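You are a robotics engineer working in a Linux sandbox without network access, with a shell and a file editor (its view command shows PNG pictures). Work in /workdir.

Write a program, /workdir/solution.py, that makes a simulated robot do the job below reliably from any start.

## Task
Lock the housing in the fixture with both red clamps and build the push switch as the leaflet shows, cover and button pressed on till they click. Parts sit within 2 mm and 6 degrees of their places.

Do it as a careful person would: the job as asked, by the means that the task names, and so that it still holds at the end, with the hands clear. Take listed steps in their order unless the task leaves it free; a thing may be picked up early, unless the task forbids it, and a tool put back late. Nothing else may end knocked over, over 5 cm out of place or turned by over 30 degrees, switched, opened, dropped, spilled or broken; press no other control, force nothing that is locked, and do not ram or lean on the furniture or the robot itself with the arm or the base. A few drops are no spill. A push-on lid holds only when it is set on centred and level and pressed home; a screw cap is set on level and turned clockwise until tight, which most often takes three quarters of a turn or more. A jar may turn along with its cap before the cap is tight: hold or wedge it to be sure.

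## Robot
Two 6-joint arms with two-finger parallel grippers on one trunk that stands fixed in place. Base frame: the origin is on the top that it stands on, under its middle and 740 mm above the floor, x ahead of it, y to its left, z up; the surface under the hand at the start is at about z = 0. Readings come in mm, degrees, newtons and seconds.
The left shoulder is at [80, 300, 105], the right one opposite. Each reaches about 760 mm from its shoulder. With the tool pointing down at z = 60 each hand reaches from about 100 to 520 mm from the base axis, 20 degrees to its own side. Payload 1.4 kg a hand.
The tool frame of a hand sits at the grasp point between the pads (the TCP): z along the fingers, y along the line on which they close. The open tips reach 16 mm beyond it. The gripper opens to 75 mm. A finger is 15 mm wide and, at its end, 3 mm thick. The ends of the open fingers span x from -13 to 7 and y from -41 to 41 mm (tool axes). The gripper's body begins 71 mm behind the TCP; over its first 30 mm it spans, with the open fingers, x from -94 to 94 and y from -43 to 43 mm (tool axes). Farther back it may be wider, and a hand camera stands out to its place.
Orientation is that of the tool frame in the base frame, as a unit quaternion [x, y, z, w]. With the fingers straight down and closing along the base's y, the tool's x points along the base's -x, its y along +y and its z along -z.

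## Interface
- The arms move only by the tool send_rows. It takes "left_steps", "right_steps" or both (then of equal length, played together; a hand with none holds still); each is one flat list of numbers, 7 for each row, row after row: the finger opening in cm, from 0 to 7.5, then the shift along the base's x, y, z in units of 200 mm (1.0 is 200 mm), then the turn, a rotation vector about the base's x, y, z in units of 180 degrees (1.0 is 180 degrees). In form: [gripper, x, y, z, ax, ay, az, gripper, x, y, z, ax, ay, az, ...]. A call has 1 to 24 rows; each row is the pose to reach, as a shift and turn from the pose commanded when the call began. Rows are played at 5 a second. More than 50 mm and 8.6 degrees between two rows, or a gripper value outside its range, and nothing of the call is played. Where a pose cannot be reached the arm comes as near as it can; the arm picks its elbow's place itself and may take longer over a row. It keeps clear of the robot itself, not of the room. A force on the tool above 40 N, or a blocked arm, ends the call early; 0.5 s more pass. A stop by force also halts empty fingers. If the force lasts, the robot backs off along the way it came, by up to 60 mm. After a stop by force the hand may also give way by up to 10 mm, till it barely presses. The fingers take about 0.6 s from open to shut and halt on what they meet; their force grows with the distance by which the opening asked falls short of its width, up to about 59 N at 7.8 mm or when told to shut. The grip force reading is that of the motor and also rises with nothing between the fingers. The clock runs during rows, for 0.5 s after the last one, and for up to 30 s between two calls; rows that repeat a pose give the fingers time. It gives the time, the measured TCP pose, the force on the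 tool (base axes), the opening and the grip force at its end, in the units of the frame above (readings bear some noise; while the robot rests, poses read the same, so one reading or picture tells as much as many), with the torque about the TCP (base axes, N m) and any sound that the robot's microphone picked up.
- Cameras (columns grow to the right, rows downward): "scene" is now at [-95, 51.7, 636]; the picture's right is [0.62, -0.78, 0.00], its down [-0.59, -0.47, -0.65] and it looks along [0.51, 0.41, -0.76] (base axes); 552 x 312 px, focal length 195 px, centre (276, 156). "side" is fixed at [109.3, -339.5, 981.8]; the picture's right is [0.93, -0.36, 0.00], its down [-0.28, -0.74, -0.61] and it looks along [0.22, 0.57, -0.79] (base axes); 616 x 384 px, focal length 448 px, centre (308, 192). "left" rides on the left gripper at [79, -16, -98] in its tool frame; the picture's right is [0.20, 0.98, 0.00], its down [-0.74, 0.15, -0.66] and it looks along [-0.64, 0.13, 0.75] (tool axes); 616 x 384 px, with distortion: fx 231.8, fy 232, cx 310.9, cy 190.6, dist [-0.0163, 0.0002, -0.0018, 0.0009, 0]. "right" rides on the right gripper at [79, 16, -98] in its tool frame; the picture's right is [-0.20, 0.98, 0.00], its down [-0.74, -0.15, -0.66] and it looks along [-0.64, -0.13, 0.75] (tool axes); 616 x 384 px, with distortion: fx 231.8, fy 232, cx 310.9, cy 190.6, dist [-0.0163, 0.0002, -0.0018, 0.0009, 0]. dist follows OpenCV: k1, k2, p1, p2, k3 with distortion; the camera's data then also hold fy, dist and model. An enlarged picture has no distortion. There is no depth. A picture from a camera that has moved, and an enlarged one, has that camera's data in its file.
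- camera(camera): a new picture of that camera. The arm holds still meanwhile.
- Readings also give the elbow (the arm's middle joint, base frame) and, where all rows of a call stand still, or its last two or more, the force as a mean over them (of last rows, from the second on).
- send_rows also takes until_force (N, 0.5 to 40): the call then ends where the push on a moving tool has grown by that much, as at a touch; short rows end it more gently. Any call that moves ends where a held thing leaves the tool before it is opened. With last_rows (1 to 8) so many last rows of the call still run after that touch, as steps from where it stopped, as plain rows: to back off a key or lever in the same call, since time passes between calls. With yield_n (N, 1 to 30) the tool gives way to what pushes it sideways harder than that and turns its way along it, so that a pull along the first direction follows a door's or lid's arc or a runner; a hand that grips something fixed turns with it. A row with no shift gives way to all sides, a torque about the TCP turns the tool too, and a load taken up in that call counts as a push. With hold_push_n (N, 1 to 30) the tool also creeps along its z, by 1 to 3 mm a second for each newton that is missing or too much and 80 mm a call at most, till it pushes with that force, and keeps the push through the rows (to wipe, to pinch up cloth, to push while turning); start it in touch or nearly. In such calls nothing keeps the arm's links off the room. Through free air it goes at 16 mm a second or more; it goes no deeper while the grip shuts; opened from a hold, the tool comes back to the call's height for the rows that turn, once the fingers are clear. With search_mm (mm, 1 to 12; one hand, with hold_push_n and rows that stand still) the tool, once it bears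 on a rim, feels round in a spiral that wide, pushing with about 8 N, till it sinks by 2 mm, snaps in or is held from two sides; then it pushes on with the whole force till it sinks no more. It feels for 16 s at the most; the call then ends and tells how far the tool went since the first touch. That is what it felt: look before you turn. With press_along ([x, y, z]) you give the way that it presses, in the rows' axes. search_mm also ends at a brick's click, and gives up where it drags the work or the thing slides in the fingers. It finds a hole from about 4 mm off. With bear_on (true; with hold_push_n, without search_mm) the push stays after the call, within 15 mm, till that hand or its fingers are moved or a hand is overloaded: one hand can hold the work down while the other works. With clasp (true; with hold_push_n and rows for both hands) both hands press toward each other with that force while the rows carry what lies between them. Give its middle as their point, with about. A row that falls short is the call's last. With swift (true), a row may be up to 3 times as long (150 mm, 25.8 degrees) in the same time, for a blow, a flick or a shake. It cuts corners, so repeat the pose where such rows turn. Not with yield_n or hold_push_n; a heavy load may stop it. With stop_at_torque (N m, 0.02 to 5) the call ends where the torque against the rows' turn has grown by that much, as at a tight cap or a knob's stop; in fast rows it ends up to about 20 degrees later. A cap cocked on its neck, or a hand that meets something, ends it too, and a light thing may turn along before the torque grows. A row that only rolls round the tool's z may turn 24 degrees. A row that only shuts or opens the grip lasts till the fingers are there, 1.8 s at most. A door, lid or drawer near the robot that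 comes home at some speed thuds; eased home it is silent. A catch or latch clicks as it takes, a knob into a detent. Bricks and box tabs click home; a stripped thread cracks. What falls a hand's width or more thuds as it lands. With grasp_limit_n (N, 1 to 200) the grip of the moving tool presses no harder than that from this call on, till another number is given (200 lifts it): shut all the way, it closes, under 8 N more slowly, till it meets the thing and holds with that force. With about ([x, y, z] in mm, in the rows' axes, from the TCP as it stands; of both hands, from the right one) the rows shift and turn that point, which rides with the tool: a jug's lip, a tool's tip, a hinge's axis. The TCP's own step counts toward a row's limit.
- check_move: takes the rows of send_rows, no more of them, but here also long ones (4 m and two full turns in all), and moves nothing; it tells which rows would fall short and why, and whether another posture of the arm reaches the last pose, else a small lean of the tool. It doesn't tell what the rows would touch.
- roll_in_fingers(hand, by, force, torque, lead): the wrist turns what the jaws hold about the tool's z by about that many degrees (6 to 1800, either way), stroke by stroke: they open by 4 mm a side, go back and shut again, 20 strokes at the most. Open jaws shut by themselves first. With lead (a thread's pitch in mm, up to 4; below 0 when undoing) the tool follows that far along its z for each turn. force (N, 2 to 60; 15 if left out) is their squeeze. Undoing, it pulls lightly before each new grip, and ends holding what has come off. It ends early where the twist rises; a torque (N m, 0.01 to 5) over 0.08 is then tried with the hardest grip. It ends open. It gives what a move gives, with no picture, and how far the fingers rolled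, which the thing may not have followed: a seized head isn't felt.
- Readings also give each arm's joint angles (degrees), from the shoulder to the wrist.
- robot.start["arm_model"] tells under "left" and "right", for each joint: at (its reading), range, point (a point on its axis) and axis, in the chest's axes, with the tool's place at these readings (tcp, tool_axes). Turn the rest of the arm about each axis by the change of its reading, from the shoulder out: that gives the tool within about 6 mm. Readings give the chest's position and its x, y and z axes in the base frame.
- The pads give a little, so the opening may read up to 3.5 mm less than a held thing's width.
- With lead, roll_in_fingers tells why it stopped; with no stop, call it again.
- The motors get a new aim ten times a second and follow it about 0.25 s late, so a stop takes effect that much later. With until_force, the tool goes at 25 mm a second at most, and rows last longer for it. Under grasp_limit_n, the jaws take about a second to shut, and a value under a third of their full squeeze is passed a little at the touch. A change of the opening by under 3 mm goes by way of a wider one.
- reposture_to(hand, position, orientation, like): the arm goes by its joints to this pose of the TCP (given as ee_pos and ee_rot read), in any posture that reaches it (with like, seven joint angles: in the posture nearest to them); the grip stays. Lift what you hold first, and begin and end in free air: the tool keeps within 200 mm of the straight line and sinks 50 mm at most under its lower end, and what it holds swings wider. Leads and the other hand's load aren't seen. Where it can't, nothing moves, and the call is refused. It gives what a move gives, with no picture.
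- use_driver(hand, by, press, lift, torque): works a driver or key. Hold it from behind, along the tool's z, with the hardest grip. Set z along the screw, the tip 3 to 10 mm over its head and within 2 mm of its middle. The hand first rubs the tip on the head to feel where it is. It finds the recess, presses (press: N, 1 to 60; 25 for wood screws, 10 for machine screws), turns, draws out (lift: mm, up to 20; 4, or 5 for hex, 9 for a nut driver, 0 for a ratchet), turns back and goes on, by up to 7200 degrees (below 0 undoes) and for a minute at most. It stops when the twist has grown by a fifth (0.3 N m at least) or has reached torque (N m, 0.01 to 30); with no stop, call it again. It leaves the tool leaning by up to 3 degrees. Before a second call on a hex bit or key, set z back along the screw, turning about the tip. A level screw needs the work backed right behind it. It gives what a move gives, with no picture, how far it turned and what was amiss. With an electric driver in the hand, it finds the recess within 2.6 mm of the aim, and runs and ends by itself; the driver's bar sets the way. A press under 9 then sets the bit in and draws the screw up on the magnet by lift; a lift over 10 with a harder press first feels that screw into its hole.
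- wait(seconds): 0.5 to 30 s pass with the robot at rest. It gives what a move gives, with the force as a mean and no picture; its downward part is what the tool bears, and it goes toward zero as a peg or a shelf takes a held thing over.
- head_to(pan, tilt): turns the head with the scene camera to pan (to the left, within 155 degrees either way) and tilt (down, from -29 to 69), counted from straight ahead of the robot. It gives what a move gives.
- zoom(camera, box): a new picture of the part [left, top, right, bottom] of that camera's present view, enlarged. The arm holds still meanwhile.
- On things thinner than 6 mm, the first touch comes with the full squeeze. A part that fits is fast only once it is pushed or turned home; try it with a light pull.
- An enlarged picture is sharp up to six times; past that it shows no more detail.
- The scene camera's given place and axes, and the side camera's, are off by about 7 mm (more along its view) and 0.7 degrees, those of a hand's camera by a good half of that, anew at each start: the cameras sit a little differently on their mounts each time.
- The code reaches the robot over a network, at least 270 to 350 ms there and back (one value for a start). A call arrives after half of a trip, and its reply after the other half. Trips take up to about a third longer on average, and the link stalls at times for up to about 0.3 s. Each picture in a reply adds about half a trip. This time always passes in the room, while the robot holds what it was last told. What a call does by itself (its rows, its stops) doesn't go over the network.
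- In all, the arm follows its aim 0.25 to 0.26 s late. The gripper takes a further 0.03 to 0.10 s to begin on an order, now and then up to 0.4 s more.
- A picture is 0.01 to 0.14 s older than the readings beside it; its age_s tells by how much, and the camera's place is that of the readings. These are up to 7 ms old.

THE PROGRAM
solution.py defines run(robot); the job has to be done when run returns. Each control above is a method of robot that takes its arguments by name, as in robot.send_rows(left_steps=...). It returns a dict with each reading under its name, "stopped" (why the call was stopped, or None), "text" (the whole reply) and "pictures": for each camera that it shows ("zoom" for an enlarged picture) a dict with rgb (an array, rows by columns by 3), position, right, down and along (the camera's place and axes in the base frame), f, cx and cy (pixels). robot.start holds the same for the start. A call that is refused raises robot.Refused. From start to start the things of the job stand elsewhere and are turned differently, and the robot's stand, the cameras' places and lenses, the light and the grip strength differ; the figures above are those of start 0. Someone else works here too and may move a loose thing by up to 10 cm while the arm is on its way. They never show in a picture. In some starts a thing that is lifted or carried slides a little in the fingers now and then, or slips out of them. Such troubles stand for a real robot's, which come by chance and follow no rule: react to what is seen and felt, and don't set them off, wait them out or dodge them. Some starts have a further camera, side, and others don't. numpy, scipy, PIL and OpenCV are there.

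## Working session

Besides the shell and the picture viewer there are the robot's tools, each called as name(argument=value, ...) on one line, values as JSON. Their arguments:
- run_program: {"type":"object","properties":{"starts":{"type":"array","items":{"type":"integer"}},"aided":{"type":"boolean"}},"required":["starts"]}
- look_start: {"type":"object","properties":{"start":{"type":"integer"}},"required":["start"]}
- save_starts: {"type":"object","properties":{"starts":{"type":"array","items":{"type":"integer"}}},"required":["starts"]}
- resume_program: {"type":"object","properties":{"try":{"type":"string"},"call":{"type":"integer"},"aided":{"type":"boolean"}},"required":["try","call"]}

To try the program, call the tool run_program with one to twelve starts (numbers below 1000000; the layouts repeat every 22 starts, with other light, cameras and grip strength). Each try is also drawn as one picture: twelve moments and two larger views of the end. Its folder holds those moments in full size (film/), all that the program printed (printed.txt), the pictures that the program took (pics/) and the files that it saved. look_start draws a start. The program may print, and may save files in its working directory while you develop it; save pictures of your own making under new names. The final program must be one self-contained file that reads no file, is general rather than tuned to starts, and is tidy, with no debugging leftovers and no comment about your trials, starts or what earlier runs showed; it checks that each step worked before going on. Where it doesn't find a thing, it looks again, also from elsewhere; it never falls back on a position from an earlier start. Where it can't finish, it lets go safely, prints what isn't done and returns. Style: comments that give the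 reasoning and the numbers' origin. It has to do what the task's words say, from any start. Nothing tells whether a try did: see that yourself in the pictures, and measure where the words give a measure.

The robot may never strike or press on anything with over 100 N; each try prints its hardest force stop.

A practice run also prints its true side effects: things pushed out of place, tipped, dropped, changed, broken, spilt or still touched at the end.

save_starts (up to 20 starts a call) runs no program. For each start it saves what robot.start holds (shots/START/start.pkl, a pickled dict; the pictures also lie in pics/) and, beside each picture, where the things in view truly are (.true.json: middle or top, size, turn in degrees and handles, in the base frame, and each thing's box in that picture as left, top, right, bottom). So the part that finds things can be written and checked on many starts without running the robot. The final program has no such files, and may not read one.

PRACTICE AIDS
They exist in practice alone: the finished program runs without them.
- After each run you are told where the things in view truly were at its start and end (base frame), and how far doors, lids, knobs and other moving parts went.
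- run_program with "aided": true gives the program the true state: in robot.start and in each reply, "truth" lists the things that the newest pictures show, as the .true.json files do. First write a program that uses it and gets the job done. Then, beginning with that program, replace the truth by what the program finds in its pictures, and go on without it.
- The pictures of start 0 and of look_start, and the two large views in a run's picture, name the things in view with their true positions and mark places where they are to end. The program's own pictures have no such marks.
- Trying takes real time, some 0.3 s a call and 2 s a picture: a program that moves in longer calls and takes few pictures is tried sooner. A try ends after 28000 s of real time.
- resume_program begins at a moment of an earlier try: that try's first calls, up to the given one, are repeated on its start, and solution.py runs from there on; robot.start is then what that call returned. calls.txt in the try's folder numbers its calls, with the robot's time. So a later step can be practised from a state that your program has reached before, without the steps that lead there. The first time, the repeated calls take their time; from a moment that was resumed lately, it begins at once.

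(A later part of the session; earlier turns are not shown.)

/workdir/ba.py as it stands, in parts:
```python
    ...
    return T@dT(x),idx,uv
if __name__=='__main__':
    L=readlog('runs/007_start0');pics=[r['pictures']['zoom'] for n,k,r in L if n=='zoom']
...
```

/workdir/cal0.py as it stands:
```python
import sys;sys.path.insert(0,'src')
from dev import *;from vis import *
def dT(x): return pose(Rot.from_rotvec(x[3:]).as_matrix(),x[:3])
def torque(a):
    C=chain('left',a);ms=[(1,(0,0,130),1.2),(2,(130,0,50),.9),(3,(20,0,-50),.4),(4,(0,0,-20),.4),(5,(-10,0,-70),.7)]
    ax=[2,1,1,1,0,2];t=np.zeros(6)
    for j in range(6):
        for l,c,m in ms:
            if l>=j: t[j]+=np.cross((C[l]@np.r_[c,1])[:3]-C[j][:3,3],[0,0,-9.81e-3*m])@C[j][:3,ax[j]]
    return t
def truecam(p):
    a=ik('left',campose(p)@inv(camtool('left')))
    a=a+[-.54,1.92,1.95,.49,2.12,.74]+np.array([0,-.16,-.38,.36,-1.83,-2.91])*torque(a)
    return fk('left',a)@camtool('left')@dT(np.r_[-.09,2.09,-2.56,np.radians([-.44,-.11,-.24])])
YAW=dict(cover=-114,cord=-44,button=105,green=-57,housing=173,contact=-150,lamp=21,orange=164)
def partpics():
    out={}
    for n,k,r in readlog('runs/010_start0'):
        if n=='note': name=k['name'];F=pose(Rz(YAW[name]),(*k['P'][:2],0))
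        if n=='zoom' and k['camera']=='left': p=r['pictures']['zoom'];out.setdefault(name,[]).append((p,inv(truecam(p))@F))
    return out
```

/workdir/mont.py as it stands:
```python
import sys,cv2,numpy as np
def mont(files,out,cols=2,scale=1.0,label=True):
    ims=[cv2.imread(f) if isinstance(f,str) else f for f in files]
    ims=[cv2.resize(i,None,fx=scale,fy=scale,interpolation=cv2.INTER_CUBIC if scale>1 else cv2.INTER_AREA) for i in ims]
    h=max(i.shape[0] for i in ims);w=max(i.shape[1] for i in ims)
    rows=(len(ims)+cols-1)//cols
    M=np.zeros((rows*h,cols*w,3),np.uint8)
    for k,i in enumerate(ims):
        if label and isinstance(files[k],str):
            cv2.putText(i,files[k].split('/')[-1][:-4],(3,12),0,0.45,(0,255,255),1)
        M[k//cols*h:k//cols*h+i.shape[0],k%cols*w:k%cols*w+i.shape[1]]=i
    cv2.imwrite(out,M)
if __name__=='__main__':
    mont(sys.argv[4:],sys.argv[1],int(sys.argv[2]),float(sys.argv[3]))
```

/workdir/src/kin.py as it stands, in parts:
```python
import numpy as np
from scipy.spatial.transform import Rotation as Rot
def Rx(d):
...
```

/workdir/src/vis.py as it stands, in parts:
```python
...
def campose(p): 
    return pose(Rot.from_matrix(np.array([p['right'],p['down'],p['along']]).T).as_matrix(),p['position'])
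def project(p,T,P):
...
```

View /workdir/v/a.png

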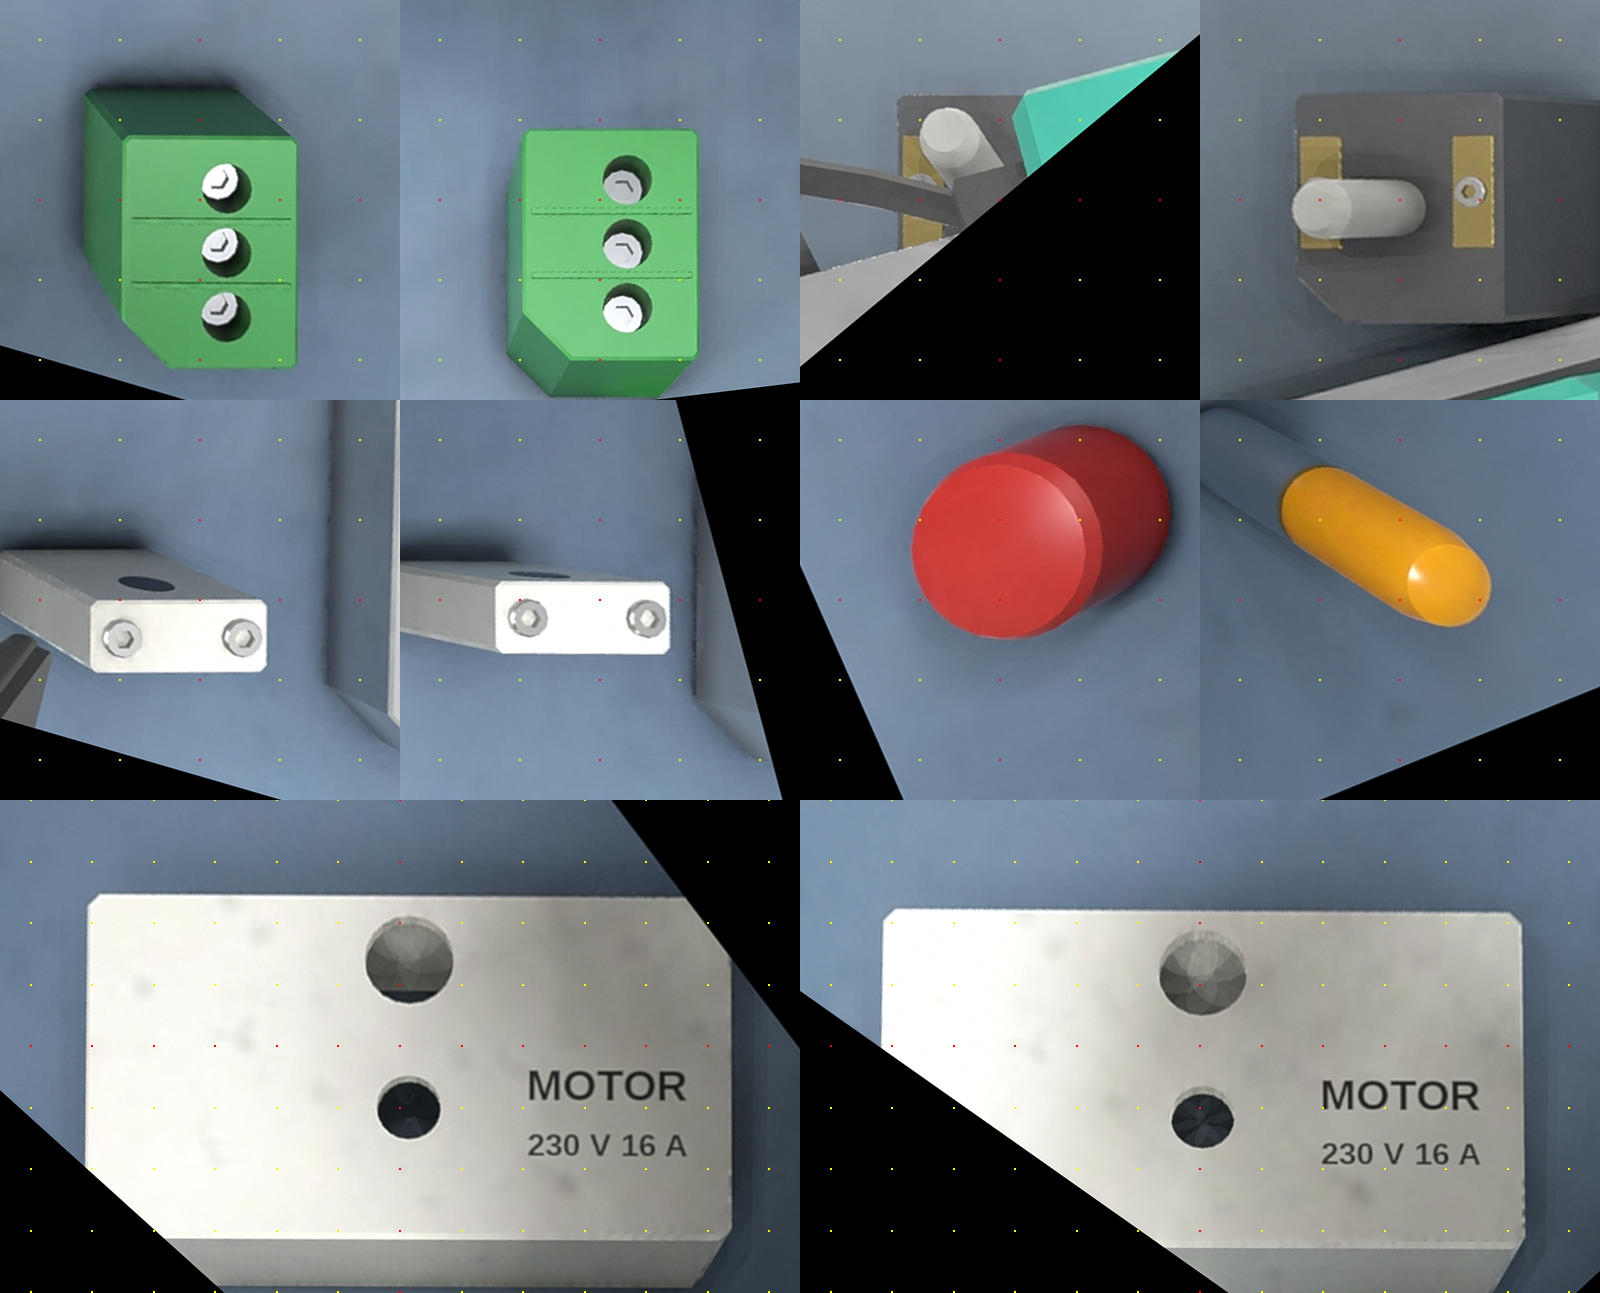

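```bash
cd /workdir; mkdir -p parts; cat > parts/10_geom.py <<'E'
import cv2
import numpy as np
from scipy import ndimage
from scipy.spatial.transform import Rotation


# ======================================================================================
# Rigid transforms.  Millimetres and degrees throughout; a twist is [shift, rotation vector].
# ======================================================================================

def rot_x(degrees):
    c, s = np.cos(np.radians(degrees)), np.sin(np.radians(degrees))
    return np.array([[1, 0, 0], [0, c, -s], [0, s, c]])


def rot_y(degrees):
    c, s = np.cos(np.radians(degrees)), np.sin(np.radians(degrees))
    return np.array([[c, 0, s], [0, 1, 0], [-s, 0, c]])


def rot_z(degrees):
    c, s = np.cos(np.radians(degrees)), np.sin(np.radians(degrees))
    return np.array([[c, -s, 0], [s, c, 0], [0, 0, 1]])


def pose(R=None, p=(0, 0, 0)):
    T = np.eye(4)
    if R is not None:
        T[:3, :3] = R
    T[:3, 3] = p
    return T


def shift(x=0.0, y=0.0, z=0.0):
    return pose(None, (x, y, z))


def upright(x, y, yaw, z=0.0):
    return pose(rot_z(yaw), (x, y, z))


def inv(T):
    return pose(T[:3, :3].T, -T[:3, :3].T @ T[:3, 3])


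def apply(T, points):
    return np.asarray(points, float) @ T[:3, :3].T + T[:3, 3]


def from_twist(x):
    return pose(cv2.Rodrigues(np.radians(np.asarray(x[3:], float)))[0], x[:3])


def to_twist(T):
    return np.r_[T[:3, 3], Rotation.from_matrix(T[:3, :3]).as_rotvec(degrees=True)]


def adjoint(T):
    """Matrix that carries a small twist from the frame T into T's parent frame."""
    R, (x, y, z) = T[:3, :3], T[:3, 3]
    A = np.zeros((6, 6))
    A[:3, :3] = A[3:, 3:] = R
    A[:3, 3:] = np.radians(np.array([[0, -z, y], [z, 0, -x], [-y, x, 0]]) @ R)
    return A


def spread(*sigmas):
    """Covariance of independent errors."""
    return np.diag(np.square(np.array(sigmas, float)))


def yaw_of(T):
    return np.degrees(np.arctan2(T[1, 0], T[0, 0]))


def tilt_of(T):
    return np.degrees(np.arccos(np.clip(T[2, 2], -1, 1)))


def wrap(degrees, period=360):
    return (degrees + period / 2) % period - period / 2


def unit(v):
    return v / (np.linalg.norm(v, axis=-1, keepdims=True) + 1e-12)


def norm(v):
    return float(np.linalg.norm(v))

E
cat > parts/20_shape.py <<'E'

# ======================================================================================
# Wire-frame shapes
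# ======================================================================================

def box(width, depth, corner=0.01, key=None):
    """Outline of a box with cut corners, as its distance from the middle every 45 degrees.
    The larger key cut lies at the corner (-x, -y)."""
    a, b = width / 2, depth / 2
    slant = (a + b - corner) / np.sqrt(2)
    keyed = slant if key is None else (a + b - key) / np.sqrt(2)
    return np.array([a, slant, b, slant, a, keyed, b, slant])


def disc(radius, sides=24):
    return np.full(sides, float(radius))


class Solid:
    """A convex body, given by its corners and its bounding planes."""

    def __init__(self, corners, planes):
        self.corners, self.planes = corners, planes

    def moved(self, T):
        normals = self.planes[:, :3] @ T[:3, :3].T
        return Solid(apply(T, self.corners), np.c_[normals, self.planes[:, 3] + normals @ T[:3, 3]])

    def distance(self, points):
        """Never more than the true distance, so it errs on the safe side."""
        return (points @ self.planes[:, :3].T - self.planes[:, 3]).max(-1)

    def hides(self, points, eye):
        """Which of the points lie behind or inside the body, seen from the eye."""
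        start = points @ self.planes[:, :3].T - self.planes[:, 3]
        rate = (self.planes[:, :3] @ eye - self.planes[:, 3]) - start
        t = -start / np.where(np.abs(rate) < 1e-9, 1e-9, rate)
        enter = np.where(rate < 0, t, 0).max(1)
        leave = np.where(rate >= 0, t, 1).min(1)
        return np.maximum(enter, 0) < np.minimum(leave, 1)


def hull(points):
    points = np.array(points, float)
    planes = np.unique(np.round(ConvexHull(points).equations, 6), axis=0)
    return Solid(points, planes * [1, 1, 1, -1])


def block(xs, ys, zs):
    return hull([(x, y, z) for x in xs for y in ys for z in zs])


class Shape:
    """The edges of a thing as sample points, each with its direction and the normals of the two
    faces that meet there, plus the convex bodies that can hide them."""

    def __init__(self, step):
        self.step = step
        self.samples = np.zeros((0, 15))
        self.solids = []

    def edge(self, a, b, normal_a, normal_b, outline_only=False, sunk=0.0):
        length = norm(b - a)
        if length < 0.15:
            return
        n = int(np.ceil(length / self.step))
        t = (np.arange(n)[:, None] + 0.5) / n
        rest = np.r_[(b - a) / length, normal_a, normal_b, outline_only, sunk, length / n]
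        self.samples = np.r_[self.samples, np.c_[a + t * (b - a), np.tile(rest, (n, 1))]]

    def sweep(self, outline, profile, at, sunk=0.0):
        """Sweep a profile of (height, inset) points round an outline.  The profile runs so that
        the material lies to its inner side: up an outer wall, inward over a top, down a pocket."""
        angles = np.radians(360 * np.arange(len(outline)) / len(outline))
        out = np.c_[np.cos(angles), np.sin(angles), 0 * angles]
        side = np.c_[-np.sin(angles), np.cos(angles), 0 * angles]
        rings = []
        for z, inset in profile:
            d = outline - inset
            along = (np.roll(d, -1) - d * np.cos(angles[1])) / np.sin(angles[1])
            rings.append(apply(at, out * d[:, None] + side * along[:, None] + [0, 0, z]))
        normals = [unit(out * (z1 - z0) + [0, 0, i1 - i0]) @ at[:3, :3].T
                   for (z0, i0), (z1, i1) in zip(profile, profile[1:])]
        for j in range(1, len(profile) - 1):
            for k in range(len(outline)):
                a, b = rings[j][k - 1], rings[j][k]
                if (b - a) @ at[:3, :3] @ side[k] > 0:
                    self.edge(a, b, normals[j - 1][k], normals[j][k], sunk=sunk)
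                if profile[j + 1][0] - profile[j][0] > 3:
                    self.edge(b, rings[j + 1][k], normals[j][k], normals[j][(k + 1) % len(outline)],
                              outline_only=len(outline) > 8)
        return rings

    def body(self, outline, bottom, top, bevel=0.0, foot=0.0, at=np.eye(4)):
        """An upright prism; bevel and foot are the 45 degree cuts round its top and bottom."""
        profile = [(bottom, foot + 1), (bottom, foot)] + [(bottom + foot, 0)] * bool(foot)
        profile += [(top - bevel, 0)] * bool(bevel) + [(top, bevel), (top, bevel + 1)]
        self.solids.append(hull(np.concatenate(self.sweep(outline, profile, at)[1:-1])))

    def mark(self, outline, at):
        """An outline on a flat face: a screw, an inlay or the rim of a hole."""
        self.sweep(outline, [(0, -1), (0, 0), (0, 1)], at)

    def pocket(self, outline, lead_in, at):
        """The rim of a pocket with a 45 degree lead-in."""
        self.sweep(outline, [(0, -lead_in - 1), (0, -lead_in), (-lead_in, 0), (-lead_in - 1, 0)], at, sunk=4.0)

    def visible(self, eye, others=()):
        """Mask of the samples seen from the eye; the other bodies are given in this shape's frame."""
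        s = self.samples
        ray = unit(eye - s[:, :3])
        facing_a, facing_b = (ray * s[:, 6:9]).sum(1), (ray * s[:, 9:12]).sum(1)
        seen = np.where(s[:, 12] > 0, facing_a * facing_b < 0, np.maximum(facing_a, facing_b) > 0.03)
        for solid in list(self.solids) + list(others):
            index = np.flatnonzero(seen)
            seen[index] = ~solid.hides(s[index, :3] + ray[index] * (0.6 + s[index, 13:14]), eye)
        return seen

    @property
    def corners(self):
        return np.concatenate([solid.corners for solid in self.solids])

E
sed -i 's/^from scipy.spatial.transform import Rotation/from scipy.spatial import ConvexHull\nfrom scipy.spatial.transform import Rotation/' parts/10_geom.py
cat > parts/40_fit.py <<'E'

# ======================================================================================
# Fitting shapes to pictures
# ======================================================================================

def sample_image(image, uv):
    """Bilinear look-up at an array of pixel positions of any shape."""
    flat = np.asarray(uv, np.float32).reshape(-1, 2)
    padded = np.resize(flat, (-(-len(flat) // 1024) * 1024, 2)).reshape(-1, 1024, 2)
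    values = cv2.remap(image, padded, None, cv2.INTER_LINEAR, borderMode=cv2.BORDER_REPLICATE)
    return values.reshape(padded.shape[0] * 1024, -1)[:len(flat)].reshape(uv.shape[:-1] + image.shape[2:])


class View:
    """A picture without distortion, and the camera's pose T in the frame that we work in."""

    def __init__(self, picture):
        self.f, self.centre = float(picture["f"]), np.array([picture["cx"], picture["cy"]], float)
        rgb = np.ascontiguousarray(picture["rgb"][..., :3])
        if "dist" in picture:
            (cx, cy), fy = self.centre, picture["fy"]
            rgb = cv2.undistort(rgb, np.array([[self.f, 0, cx], [0, fy, cy], [0, 0, 1]]),
                                np.array(picture["dist"], float), None,
                                np.array([[self.f, 0, cx], [0, self.f, cy], [0, 0, 1]]))
        self.centre -= 0.5          # the given centre counts from the first pixel's corner
        self.rgb = rgb
        self.smooth = cv2.GaussianBlur(rgb.astype(np.float32), (0, 0), 0.7)
        self.size = np.array(rgb.shape[1::-1])
        axes = np.array([picture["right"], picture["down"], picture["along"]], float).T
        self.given = pose(Rotation.from_matrix(axes).as_matrix(), picture["position"])
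        self.T = self.given

    @property
    def eye(self):
        return self.T[:3, 3]

    def pixels(self, in_camera):
        return self.centre + self.f * in_camera[..., :2] / np.maximum(in_camera[..., 2:], 1.0)

    def project(self, points):
        return self.pixels(apply(inv(self.T), points))

    def inside(self, uv, border=2):
        return ((uv > border) & (uv < self.size - 1 - border)).all(-1)

    def on_plane(self, uv, z):
        """Where the rays through these pixels meet the level plane at height z."""
        xy = (np.asarray(uv, float) - self.centre) / self.f
        ray = np.concatenate([xy, np.ones_like(xy[..., :1])], -1) @ self.T[:3, :3].T
        return self.eye + ray * ((z - self.eye[2]) / np.minimum(ray[..., 2:], -1e-3))

    def edges_of(self, shape, T, seen):
        """For the chosen samples of a shape at T: pixel, unit normal in the picture, the normal
        shift per twist of the shape, and the length that each stands for, in pixels."""
        M = inv(self.T) @ T
        s = shape.samples[seen]
        P, D = apply(M, s[:, :3]), s[:, 3:6] @ M[:3, :3].T
        z = np.maximum(P[:, 2:], 1.0)
        tangent = self.f * (D[:, :2] - P[:, :2] / z * D[:, 2:]) / z
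        normal = unit(tangent[:, ::-1] * [-1, 1])
        gradient = (self.f / z * np.c_[normal, -(normal * P[:, :2] / z).sum(1)]) @ M[:3, :3]
        jacobian = np.c_[gradient, np.radians(np.cross(s[:, :3], gradient))]
        return self.pixels(P), normal, jacobian, np.linalg.norm(tangent, axis=1) * s[:, 14]

    def nearest_edges(self, uv, normal, scale):
        """Search along each normal.  Gives the mean offset of the picture's edges there, weighted by
        their contrast and by a bell of the given width, and how sure (0 to 1) that there is one."""
        reach = int(np.ceil(3 * scale)) + 2
        t = np.arange(-reach - 1, reach + 2, dtype=float)
        line = uv[:, None] + t[:, None] * normal[:, None]
        aside = 1.2 * normal[:, None, ::-1] * [1, -1]
        profile = sum(sample_image(self.smooth, line + k * aside) for k in (-1, 0, 1)) / 3
        slope = np.linalg.norm(profile[:, 2:] - profile[:, :-2], axis=2)
        left, mid, right = slope[:, :-2], slope[:, 1:-1], slope[:, 2:]
        where = t[2:-2] + np.clip(0.5 * (right - left) / np.maximum(2 * mid - left - right, 1e-6), -0.5, 0.5)
        contrast = np.maximum(mid - 3, 0) / (profile[:, 2:-2].mean(2) + 40)     # 3 grey levels are grain
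        strength = contrast ** 2 / (contrast ** 2 + 0.07 ** 2) * ((mid >= left) & (mid > right))
        weight = strength * np.exp(-0.5 * (where / scale) ** 2)
        total = weight.sum(1)
        return (weight * where).sum(1) / (total + 1e-9), np.minimum(total, 1.0)


class Fit:
    """A fitted pose T, the information that the pictures alone gave on it, the share of the
    shape's visible edges that were found (support) and their length in pixels."""

    def __init__(self, T, information, pull, support, length):
        self.T, self.information, self.pull = T, information, pull
        self.support, self.length = support, length


def seen_samples(view, shape, T, others):
    to_shape = inv(T)
    seen = shape.visible(apply(to_shape, view.eye), [solid.moved(to_shape) for solid in others])
    return seen & view.inside(view.project(apply(T, shape.samples[:, :3])), 3)


def fit_shape(views, shape, expected, covariance, others=(), start=None, capture=1.5):
    """Move the shape until its edges lie on those of the pictures.  It is drawn toward the expected
    pose by the covariance (of a twist in its own frame); the search narrows from capture (mm)
    to under a pixel."""
    T = expected if start is None else start
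    prior = np.linalg.inv(covariance)
    for stage in (0, 0, 0.15, 0.3, 0.45, 0.6, 0.7, 0.8, 0.9, 1, 1, 1, 1):
        information, pull, found, length = np.zeros((6, 6)), np.zeros(6), 0.0, 1e-9
        for view in views:
            seen = seen_samples(view, shape, T, others)
            if seen.sum() < 3:
                continue
            wide = np.clip(capture * view.f / norm(view.eye - T[:3, 3]), 1.0, 14.0)
            scale = wide ** (1 - stage) * 0.8 ** stage
            uv, normal, J, span = view.edges_of(shape, T, seen)
            offset, sure = view.nearest_edges(uv, normal, scale)
            # Errors along an edge are alike, so 25 pixels of it count as one measurement.
            w = sure * span / 25 / (0.5 * scale) ** 2
            information += J.T @ (J * w[:, None])
            pull += J.T @ (w * offset)
            found, length = found + sure @ span, length + span.sum()
        step = np.linalg.solve(information + prior, pull - prior @ to_twist(inv(expected) @ T))
        T = T @ from_twist(step)
    return Fit(T, information, pull - information @ step, found / length, length)

E
cat > dims.py <<'E'
import sys,json;sys.path.insert(0,'src')
import numpy as np
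for f in ('10_geom','20_shape','40_fit'): exec(open(f'parts/{f}.py').read())
np.set_printoptions(precision=2,suppress=True,linewidth=170)
def terminal(p):
    s=Shape(1.3);s.body(box(p['w'],p['d'],p['c'],p['key']),0,p['h'],p['bev'],p['foot'])
    for y in(-1,0,1): s.mark(disc(p['r'],16),shift(p['hx'],y*p['hy'],p['h']))
    return s
def contact(p):
    s=Shape(1.3);s.body(box(p['w'],p['d'],p['c'],p['key']),0,p['h'],p['bev'],p['foot']);s.body(disc(p['r'],16),p['h'],p['top'],p['pb'])
    for x in(-1,1): s.mark(box(p['iw'],p['id']),shift(x*p['ix'],p['iy'],p['iz']));s.mark(disc(p['sr'],12),shift(x*p['ix'],p['iy'],p['sz']))
    return s
def cord(p):
    s=Shape(1.2);s.body(box(p['w'],p['d'],p['c']),0,p['h'],p['bev'],p['foot'])
    for x in(-1,1):
        s.mark(disc(p['sr'],12),shift(x*p['sx'],0,p['sz']));s.mark(disc(p['r'],16),pose(rot_x(90*x),(0,-x*p['hy'],p['hz'])))
    return s
def button(p):
    s=Shape(1.5);s.body(disc(p['r']),0,p['h'],p['bev'],p['foot']);return s
def lamp(p):
    s=Shape(1.2);s.body(disc(p['r']),0,p['m'],0,p['foot']);s.body(disc(p['r2']),p['m'],p['h'],p['bev']);return s
def cover(p):
    s=Shape(2.2);s.body(box(p['w'],p['d'],p['c']),0,p['h'],p['bev']);s.mark(disc(p['r1']),shift(0,p['y1'],p['h']));s.mark(disc(p['r2']),shift(0,p['y2'],p['h']));return s
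def housing(p):
    s=Shape(2.5)
    s.body(box(p['W'],p['D'],p['c'],p['key']),0,p['hf'],p['bf']);s.body(box(p['w2'],p['D'],p['c2']),p['hf'],p['hs'],p['bs']);s.body(box(p['w'],p['d']),p['hs'],p['h'],p['bt'])
    for x in(-1,1):
        s.pocket(box(p['tw'],p['pd'],.01,p['pk']),p['li'],shift(x*p['px'],p['py'],p['h']));s.pocket(box(p['tw'],p['sd']),p['li'],shift(x*p['px'],p['sy'],p['h']))
        s.mark(disc(p['sr'],12),shift(x*p['scx'],p['scy'],p['scz']))
    s.pocket(box(p['cw'],p['pd'],.01,p['pk']),p['li'],shift(0,p['py'],p['h']));s.pocket(disc(p['lr']),p['li'],shift(0,p['ly'],p['h']))
    return s
P=dict(terminal=dict(w=22,d=29,c=.8,key=6.3,h=25,bev=.5,foot=.5,r=3.1,hx=2.2,hy=8.1),
 contact=dict(w=26,d=29,c=.8,key=6.3,h=25,bev=.5,foot=.5,r=3.5,top=39,pb=.5,iw=5,id=14,ix=9.5,iy=2,iz=25.05,sr=2,sz=25.5),
 cord=dict(w=22,d=9,c=.8,h=23.5,bev=.5,foot=.5,sr=2.4,sx=7.5,sz=24,r=3.5,hy=4.55,hz=16),
 button=dict(r=12,h=15,bev=1.3,foot=.3),lamp=dict(r=6,r2=5.8,m=16,h=32,bev=1.,foot=.5),
 cover=dict(w=104,d=56,c=2,h=19,bev=.6,r1=7,y1=17,r2=5,y2=-7),
 housing=dict(W=132,D=56,c=2,key=10,hf=7,bf=.5,w2=104,c2=2,hs=16,bs=.5,w=99.6,d=51.4,h=22,bt=.8,tw=23,pd=30,pk=6.3,li=1,px=34.5,py=-7.5,sd=10,sy=17,sr=2.4,scx=58,scy=17,scz=7.5,cw=27,lr=6.4,ly=17))
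def draw(view,shape,T,others=(),k=2,col=(0,255,255),im=None):
    if im is None: im=cv2.resize(view.rgb[:,:,::-1],None,fx=k,fy=k,interpolation=cv2.INTER_CUBIC)
    seen=seen_samples(view,shape,T,others);uv,n,J,sp=view.edges_of(shape,T,seen);o,sure=view.nearest_edges(uv,n,.8)
    for (u,v),s in zip((uv+.5)*k-.5,sure): cv2.circle(im,(int(round(u*8)),int(round(v*8))),6,col if s>.4 else (255,0,255),-1,cv2.LINE_AA,3)
    return im
def coarse(view,shape,T,R=14):
    best=(-1,T);seen=seen_samples(view,shape,T,());g=view.smooth;gx=cv2.Sobel(g,-1,1,0)/4;gy=cv2.Sobel(g,-1,0,1)/4
    for yaw in(-4,-2,0,2,4):
      for dz in (-6,-3,0,3,6):
        T1=T@upright(0,0,yaw,dz);uv,n,J,sp=view.edges_of(shape,T1,seen);d=np.array([(x,y,0) for x in np.arange(-R,R,.7) for y in np.arange(-R,R,.7)])
        q=view.project(apply(T1,shape.samples[seen][::2,:3][None]+d[:,None]));e=np.linalg.norm(sample_image(gx,q)*n[::2,:1]+sample_image(gy,q)*n[::2,1:],axis=2);sc=(e/(e+15))@sp[::2]
        if sc.max()>best[0]: best=(sc.max(),T1@shift(*d[sc.argmax()]))
    return best[1]
def fitdims(make,p,obs,fixed=(),scales=(3,3,2.5,2,2,1.5,1.5,1.2,1,1,.8,.8),others=lambda v:()):
    p=dict(p);p0=dict(p);keys=[k for k in p if k not in fixed];n=len(keys);Ts=[T for v,T in obs];E=list(Ts)
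    for sc in scales:
        s=make(p);dP=[]
        for k in keys:
            for e in(1e-3,-1e-3):
                s2=make({**p,k:p[k]+e})
                if s2.samples.shape==s.samples.shape: dP.append((s2.samples[:,:3]-s.samples[:,:3])/e);break
            else: dP.append(np.zeros((len(s.samples),3)))
        dP=np.array(dP);N=n+6*len(obs);H=np.zeros((N,N));b=np.zeros(N);sup=[]
        H[:n,:n]=np.eye(n)/1.;b[:n]=np.array([p0[k]-p[k] for k in keys])/1.
        for i,(v,_) in enumerate(obs):
            seen=seen_samples(v,s,Ts[i],others(v));uv,nn,J,sp=v.edges_of(s,Ts[i],seen);o,sure=v.nearest_edges(uv,nn,sc);w=sure*sp/10/(.5*sc)**2
            A=np.zeros((len(uv),N));A[:,:n]=np.einsum('knj,nj->nk',dP[:,seen],J[:,:3]);A[:,n+6*i:n+6*i+6]=J
            H+=A.T@(A*w[:,None]);b+=A.T@(w*o);pr=np.linalg.inv(spread(20,20,20,3,3,5));H[n+6*i:n+6*i+6,n+6*i:n+6*i+6]+=pr;b[n+6*i:n+6*i+6]-=pr@to_twist(inv(E[i])@Ts[i]);sup.append(sure@sp/sp.sum())
        x=np.linalg.solve(H,b)*1.3
        for k,d in zip(keys,x): p[k]+=d
        Ts=[T@from_twist(x[n+6*i:n+6*i+6]) for i,T in enumerate(Ts)]
    sd=np.sqrt(np.diag(np.linalg.inv(H)))
    print(' '.join(f"{k}={p[k]:.2f}"+(f"({sd[keys.index(k)]:.2f})" if k in keys and sd[keys.index(k)]>.1 else '') for k in p),np.array(sup))
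    return p,Ts
if __name__=='__main__':
    import cal0
    D=cal0.partpics();out=[]
    for name,src,fixed in (('terminal','green',['d']),('contact','contact',['w']),('cord','cord',['w']),('button','button',['r','foot']),('lamp','lamp',['h','foot']),('cover','cover',['w']),('housing','housing',['W'])):
        if len(sys.argv)>1 and name not in sys.argv: continue
        make=globals()[name];s=make(P[name]);obs=[]
        for p,T in D[src]:
            v=View(p);v.T=inv(T);T1=coarse(v,s,np.eye(4));f=fit_shape([v],s,T1,spread(5,5,5,1.5,1.5,3),capture=1.0);print(name,to_twist(f.T),round(f.support,2))
            if f.support>.3: obs.append((v,f.T))
        p,Ts=fitdims(make,P[name],obs,fixed)
        for i,((v,_),T) in enumerate(zip(obs,Ts)): cv2.imwrite(f'v/d_{name}{i}.png',draw(v,make(p),T))
E
time python3 dims.py
```

```text
terminal [ 0.85 -5.23  3.32  0.77 -1.56  0.24] 0.58
terminal [ 1.91 -4.41 -0.22 -0.65 -0.98 -0.66] 0.59
terminal [ 1.23 -5.82  0.65 -0.62 -0.45 -0.32] 0.6
w=21.73 d=29.00 c=0.73 key=5.99 h=24.74(0.71) bev=0.02 foot=0.76(0.71) r=3.04 hx=2.24 hy=8.03 [0.77 0.85 0.82]
contact [-2.53  2.36 -3.87  1.81  1.07  0.39] 0.45
contact [-2.03 -1.04 -1.51  0.09  1.05  0.25] 0.54
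w=26.00 d=29.17(0.13) c=0.05 key=5.71(0.10) h=24.83(0.45) bev=-0.02 foot=1.27(0.53) r=3.53 top=38.12(0.48) pb=-0.02 iw=5.09 id=14.05 ix=9.57 iy=2.02 iz=25.42(0.45) sr=1.50 sz=25.40(0.45) [0.57 0.75]
cord [-4.25 -3.55  3.15  0.8   0.68 -0.08] 0.66
cord [-1.94 -2.59  0.53 -1.13  0.37 -0.58] 0.65
cord [-2.05 -3.   -0.91  0.33  1.01 -0.12] 0.55
w=22.00 d=8.99 c=0.81 h=23.04(0.50) bev=-0.00 foot=0.69(0.50) sr=2.42 sx=7.47 sz=23.76(0.50) r=3.11 hy=4.53 hz=16.50(0.50) [0.85 0.82 0.84]
button [-5.1   4.13 -5.06 -0.27  2.14 -5.79] 0.53
r=12.00 h=13.51 bev=1.20 foot=0.30 [0.68]
lamp [ 9.78  0.02 -1.95 -0.32 -1.66  4.44] 0.36
r=6.35 r2=6.35 m=16.41 h=32.00 bev=0.97 foot=0.50 [0.69]
cover [ 1.52 -4.7   1.63 -1.06  0.86 -0.31] 0.73
cover [ 1.38 -4.08  1.83 -0.73  0.32 -0.04] 0.72
cover [ 0.73 -6.42  0.79 -1.79 -0.1  -0.13] 0.71
cover [ 0.31 -5.94  1.22 -1.56  0.39  0.22] 0.69
w=104.00 d=55.99 c=1.90 h=17.94 bev=-0.00 r1=7.08 y1=17.57 r2=4.71 y2=-7.03 [0.95 0.95 0.89 0.92]
housing [ 1.1  -5.75  3.02 -1.   -0.37 -0.43] 0.53
housing [ 2.67 -7.19  4.34 -0.63 -0.87 -0.02] 0.52
housing [ 1.2  -7.69  1.57 -1.2   0.36  0.25] 0.61
housing [ 3.43 -9.87  1.97 -1.17  0.14  0.86] 0.64
housing [ 3.44 -7.14  3.79  0.62 -0.67  0.97] 0.43
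housing [ 3.11 -8.3   1.27 -1.2  -0.22  0.39] 0.53
W=132.00 D=56.16 c=2.07 key=12.20 hf=7.15 bf=0.00 w2=103.83 c2=1.95 hs=15.17 bs=-0.01 w=98.13 d=50.41 h=19.52 bt=-0.01 tw=22.88 pd=29.72 pk=6.24 li=-0.00 px=33.98 py=-6.94 sd=9.82 sy=16.96 sr=2.67 scx=58.97 scy=18.07 scz=7.86 cw=26.93 lr=6.35 ly=16.96 [0.76 0.86 0.81 0.9  0.74 0.76]
real	1m37.332s
user	1m41.585s
sys	0m6.824s
```

```bash
cd /workdir; cat > t1.py <<'E'
from cal0 import *
D=partpics()
ims=[]
for n,i,z,c in (('green',1,25,None),('contact',1,25,None),('cord',0,24,None),('housing',0,22,(52,18,14)),('cover',1,19,(50,-30,10)),('lamp',0,32,(-10,10,14))):
    p,T=D[n][i];q=project(p,T,[[0,0,z*.6]] if c is None else [c])[0];im=p['rgb'][:,:,::-1]
    if n=='contact': im=(255*(im/255.)**.6).astype(np.uint8)
    w=120 if c is None or n=='lamp' else 70
    ims.append(cv2.resize(cv2.getRectSubPix(np.ascontiguousarray(im),(2*w,2*w),tuple(map(float,q))),(560,560),interpolation=cv2.INTER_CUBIC))
cv2.imwrite('v/a.png',np.vstack([np.hstack(ims[:3]),np.hstack(ims[3:])]))
E
rm -f v/a.png; python3 t1.py
```

```text
(no output)
```

View /workdir/v/a.png

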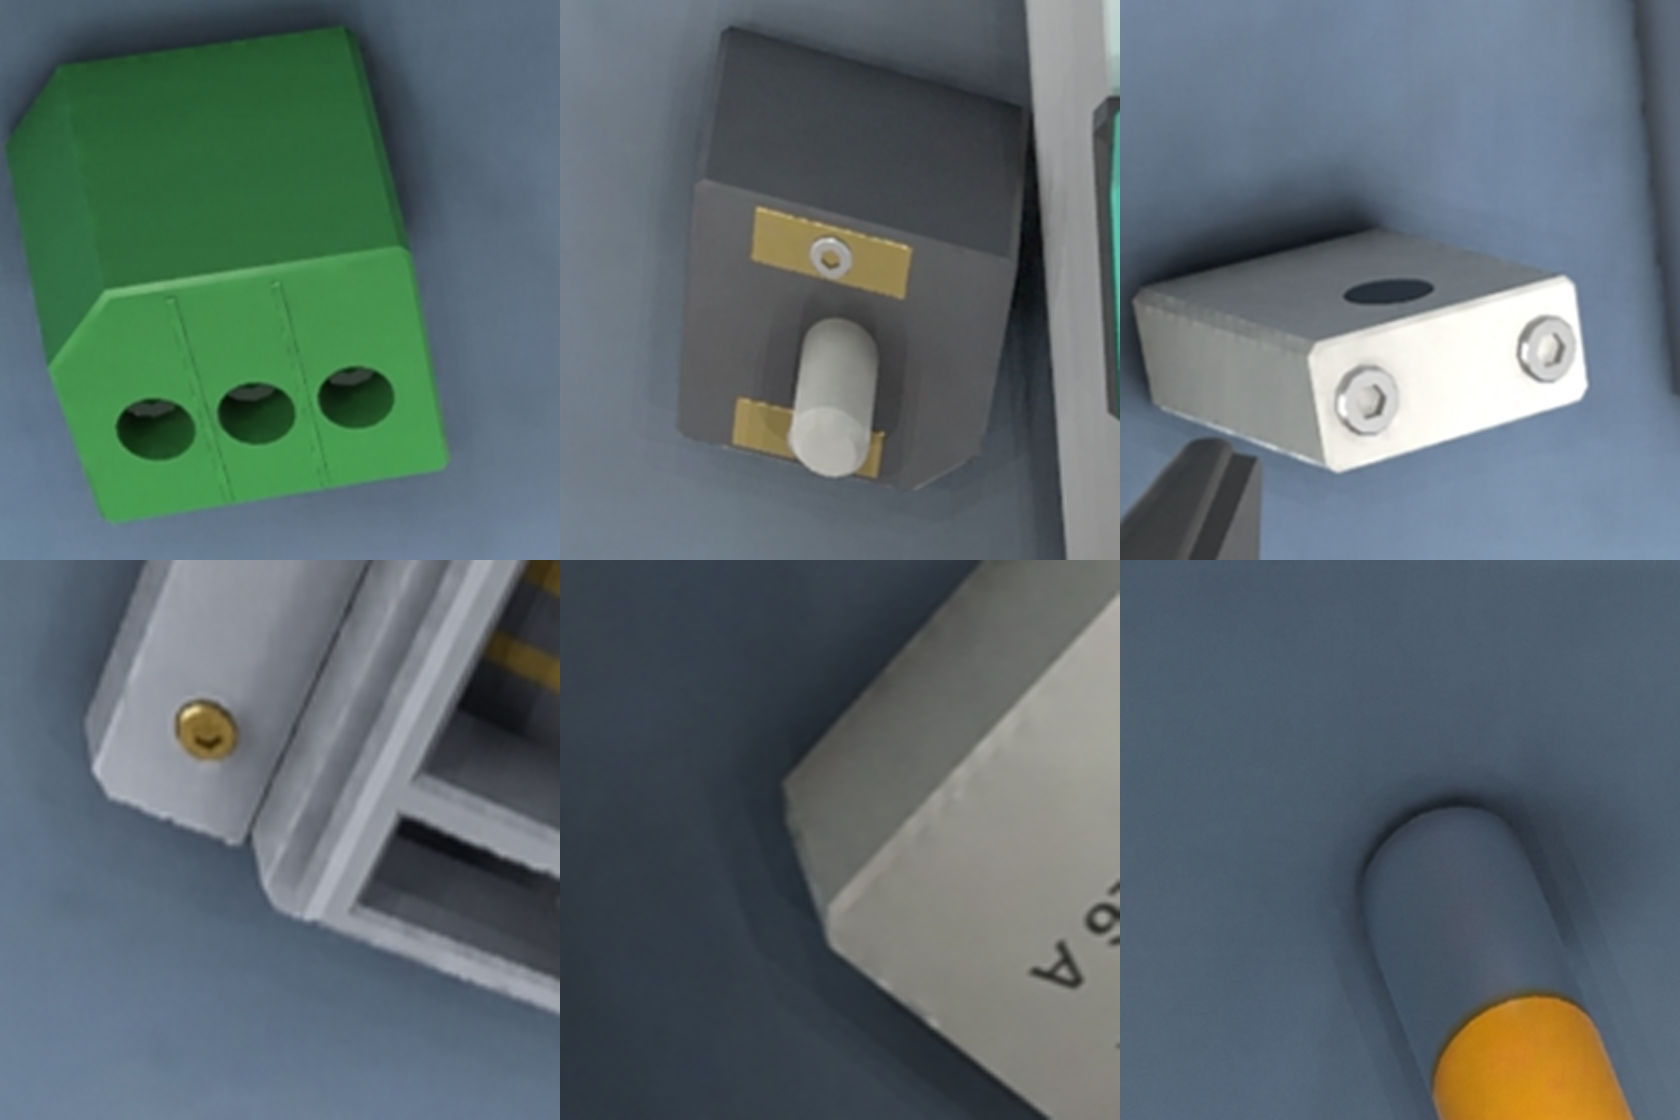

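```bash
cd /workdir; python3 - <<'E'
import re
s=open('parts/20_shape.py').read()
s=s.replace("""        for j in range(1, len(profile) - 1):
            for k in range(len(outline)):
                a, b = rings[j][k - 1], rings[j][k]
                if (b - a) @ at[:3, :3] @ side[k] > 0:
                    self.edge(a, b, normals[j - 1][k], normals[j][k], sunk=sunk)
""","""        for j in range(1, len(profile) - 1):
            # A bevel is lit much like the top beside it, so their common edge shows only as an outline.
            slopes = sorted(n[0] @ at[:3, 2] for n in normals[j - 1:j + 1])
            faint = 0.5 < slopes[0] < 0.9
            for k in range(len(outline)):
                a, b = rings[j][k - 1], rings[j][k]
                if (b - a) @ at[:3, :3] @ side[k] > 0:
                    self.edge(a, b, normals[j - 1][k], normals[j][k], faint, sunk)
""")
s=s.replace("""        self.samples = np.r_[self.samples, np.c_[a + t * (b - a), np.tile(rest, (n, 1))]]""","""        self.samples = np.vstack([self.samples, np.hstack([a + t * (b - a), np.tile(rest, (n, 1))])])""")
s=s.replace("rest = np.r_[(b - a) / length, normal_a, normal_b, outline_only, sunk, length / n]","rest = np.array([*(b - a) / length, *normal_a, *normal_b, outline_only, sunk, length / n])")
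open('parts/20_shape.py','w').write(s)
s=open('parts/40_fit.py').read()
s=s.replace("""        strength = contrast ** 2 / (contrast ** 2 + 0.07 ** 2) * ((mid >= left) & (mid > right))
""","""        peak = (mid >= left) & (mid > right) & (mid > 0.4 * ndimage.maximum_filter1d(mid, 9))   # no halos
        strength = peak * contrast ** 2 / (contrast ** 2 + 0.07 ** 2)
""")
open('parts/40_fit.py','w').write(s)
s=open('dims.py').read()
s=s.replace("['d']),","['d','h']),").replace("'contact',['w']","'contact',['w','top']").replace("'cord',['w']","'cord',['w','sz']").replace("'lamp',['h','foot']","'lamp',['h','r']").replace("['r','foot']","['r','h']")
s=s.replace("hf=7,bf=.5,w2=104,c2=2,hs=16,bs=.5,w=99.6,d=51.4,h=22,bt=.8,tw=23,pd=30,pk=6.3,li=1,px=34.5,py=-7.5,sd=10,sy=17,sr=2.4,scx=58,scy=17,scz=7.5,cw=27,lr=6.4","hf=8,bf=.5,w2=104,c2=2,hs=16,bs=.5,w=98.6,d=50.6,h=21,bt=.8,tw=22.8,pd=29.8,pk=6.3,li=1,px=34,py=-7,sd=9.8,sy=17,sr=2.6,scx=59,scy=18,scz=8.5,cw=26.8,lr=6.4").replace("key=10","key=12").replace("R=14","R=11").replace("for dz in (-6,-3,0,3,6)","for dz in (-3,0,3)").replace("for yaw in(-4,-2,0,2,4)","for yaw in(-1,1)")
s=s.replace("0,p['hf'],p['bf'])","0,p['hf'],p['bf'],p['foot'])").replace("W=132,","W=132,foot=.8,").replace("['W']","['W','h']").replace("h=21,bt","h=22,bt").replace("hf=8,","hf=9,").replace("hs=16","hs=17").replace("scz=8.5","scz=9.5")
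open('dims.py','w').write(s)
E
time python3 dims.py | grep =; rm -f v/a.png; python3 mont.py v/a.png 2 0.7 v/d_housing1.png v/d_housing2.png v/d_contact1.png v/d_lamp0.png
```

```text
w=21.86 d=29.00 c=0.69 key=6.02 h=25.00 bev=0.49 foot=1.25 r=3.05 hx=2.09 hy=8.02 [0.83 0.85 0.84]
w=26.00 d=29.56(0.13) c=0.04 key=5.89(0.11) h=25.42(0.36) bev=0.64(0.11) foot=0.02 r=3.53 top=39.00 pb=0.39(0.48) iw=5.13 id=14.25 ix=9.52 iy=2.03 iz=25.31(0.34) sr=1.84 sz=25.94(0.35) [0.4  0.76]
w=22.00 d=9.00 c=0.81 h=23.66(0.71) bev=0.34(0.71) foot=0.95 sr=2.44 sx=7.48 sz=24.00 r=3.11 hy=4.53 hz=16.77 [0.81 0.76 0.83]
r=12.00 h=15.00 bev=1.94(0.71) foot=0.94(0.71) [0.77]
r=6.00 r2=6.00 m=15.67(0.58) h=32.00 bev=0.58(0.61) foot=0.40(0.61) [0.62]
w=104.00 d=55.99 c=1.94 h=18.40(0.16) bev=0.48(0.15) r1=7.06 y1=17.16(0.13) r2=4.71 y2=-7.34(0.11) [0.94 0.94 0.86 0.9 ]Traceback (most recent call last):
  File "/workdir/dims.py", line 77, in <module>
    make=globals()[name];s=make(P[name]);obs=[]
                           ~~~~^^^^^^^^^
  File "/workdir/dims.py", line 26, in housing
    s.body(box(p['W','h'],p['D'],p['c'],p['key']),0,p['hf'],p['bf'],p['foot']);s.body(box(p['w2'],p['D'],p['c2']),p['hf'],p['hs'],p['bs']);s.body(box(p['w'],p['d','h']),p['hs'],p['h'],p['bt'])
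               ~^^^^^^^^^
KeyError: ('W', 'h')

real	0m20.592s
user	0m17.787s
sys	0m0.987s
```

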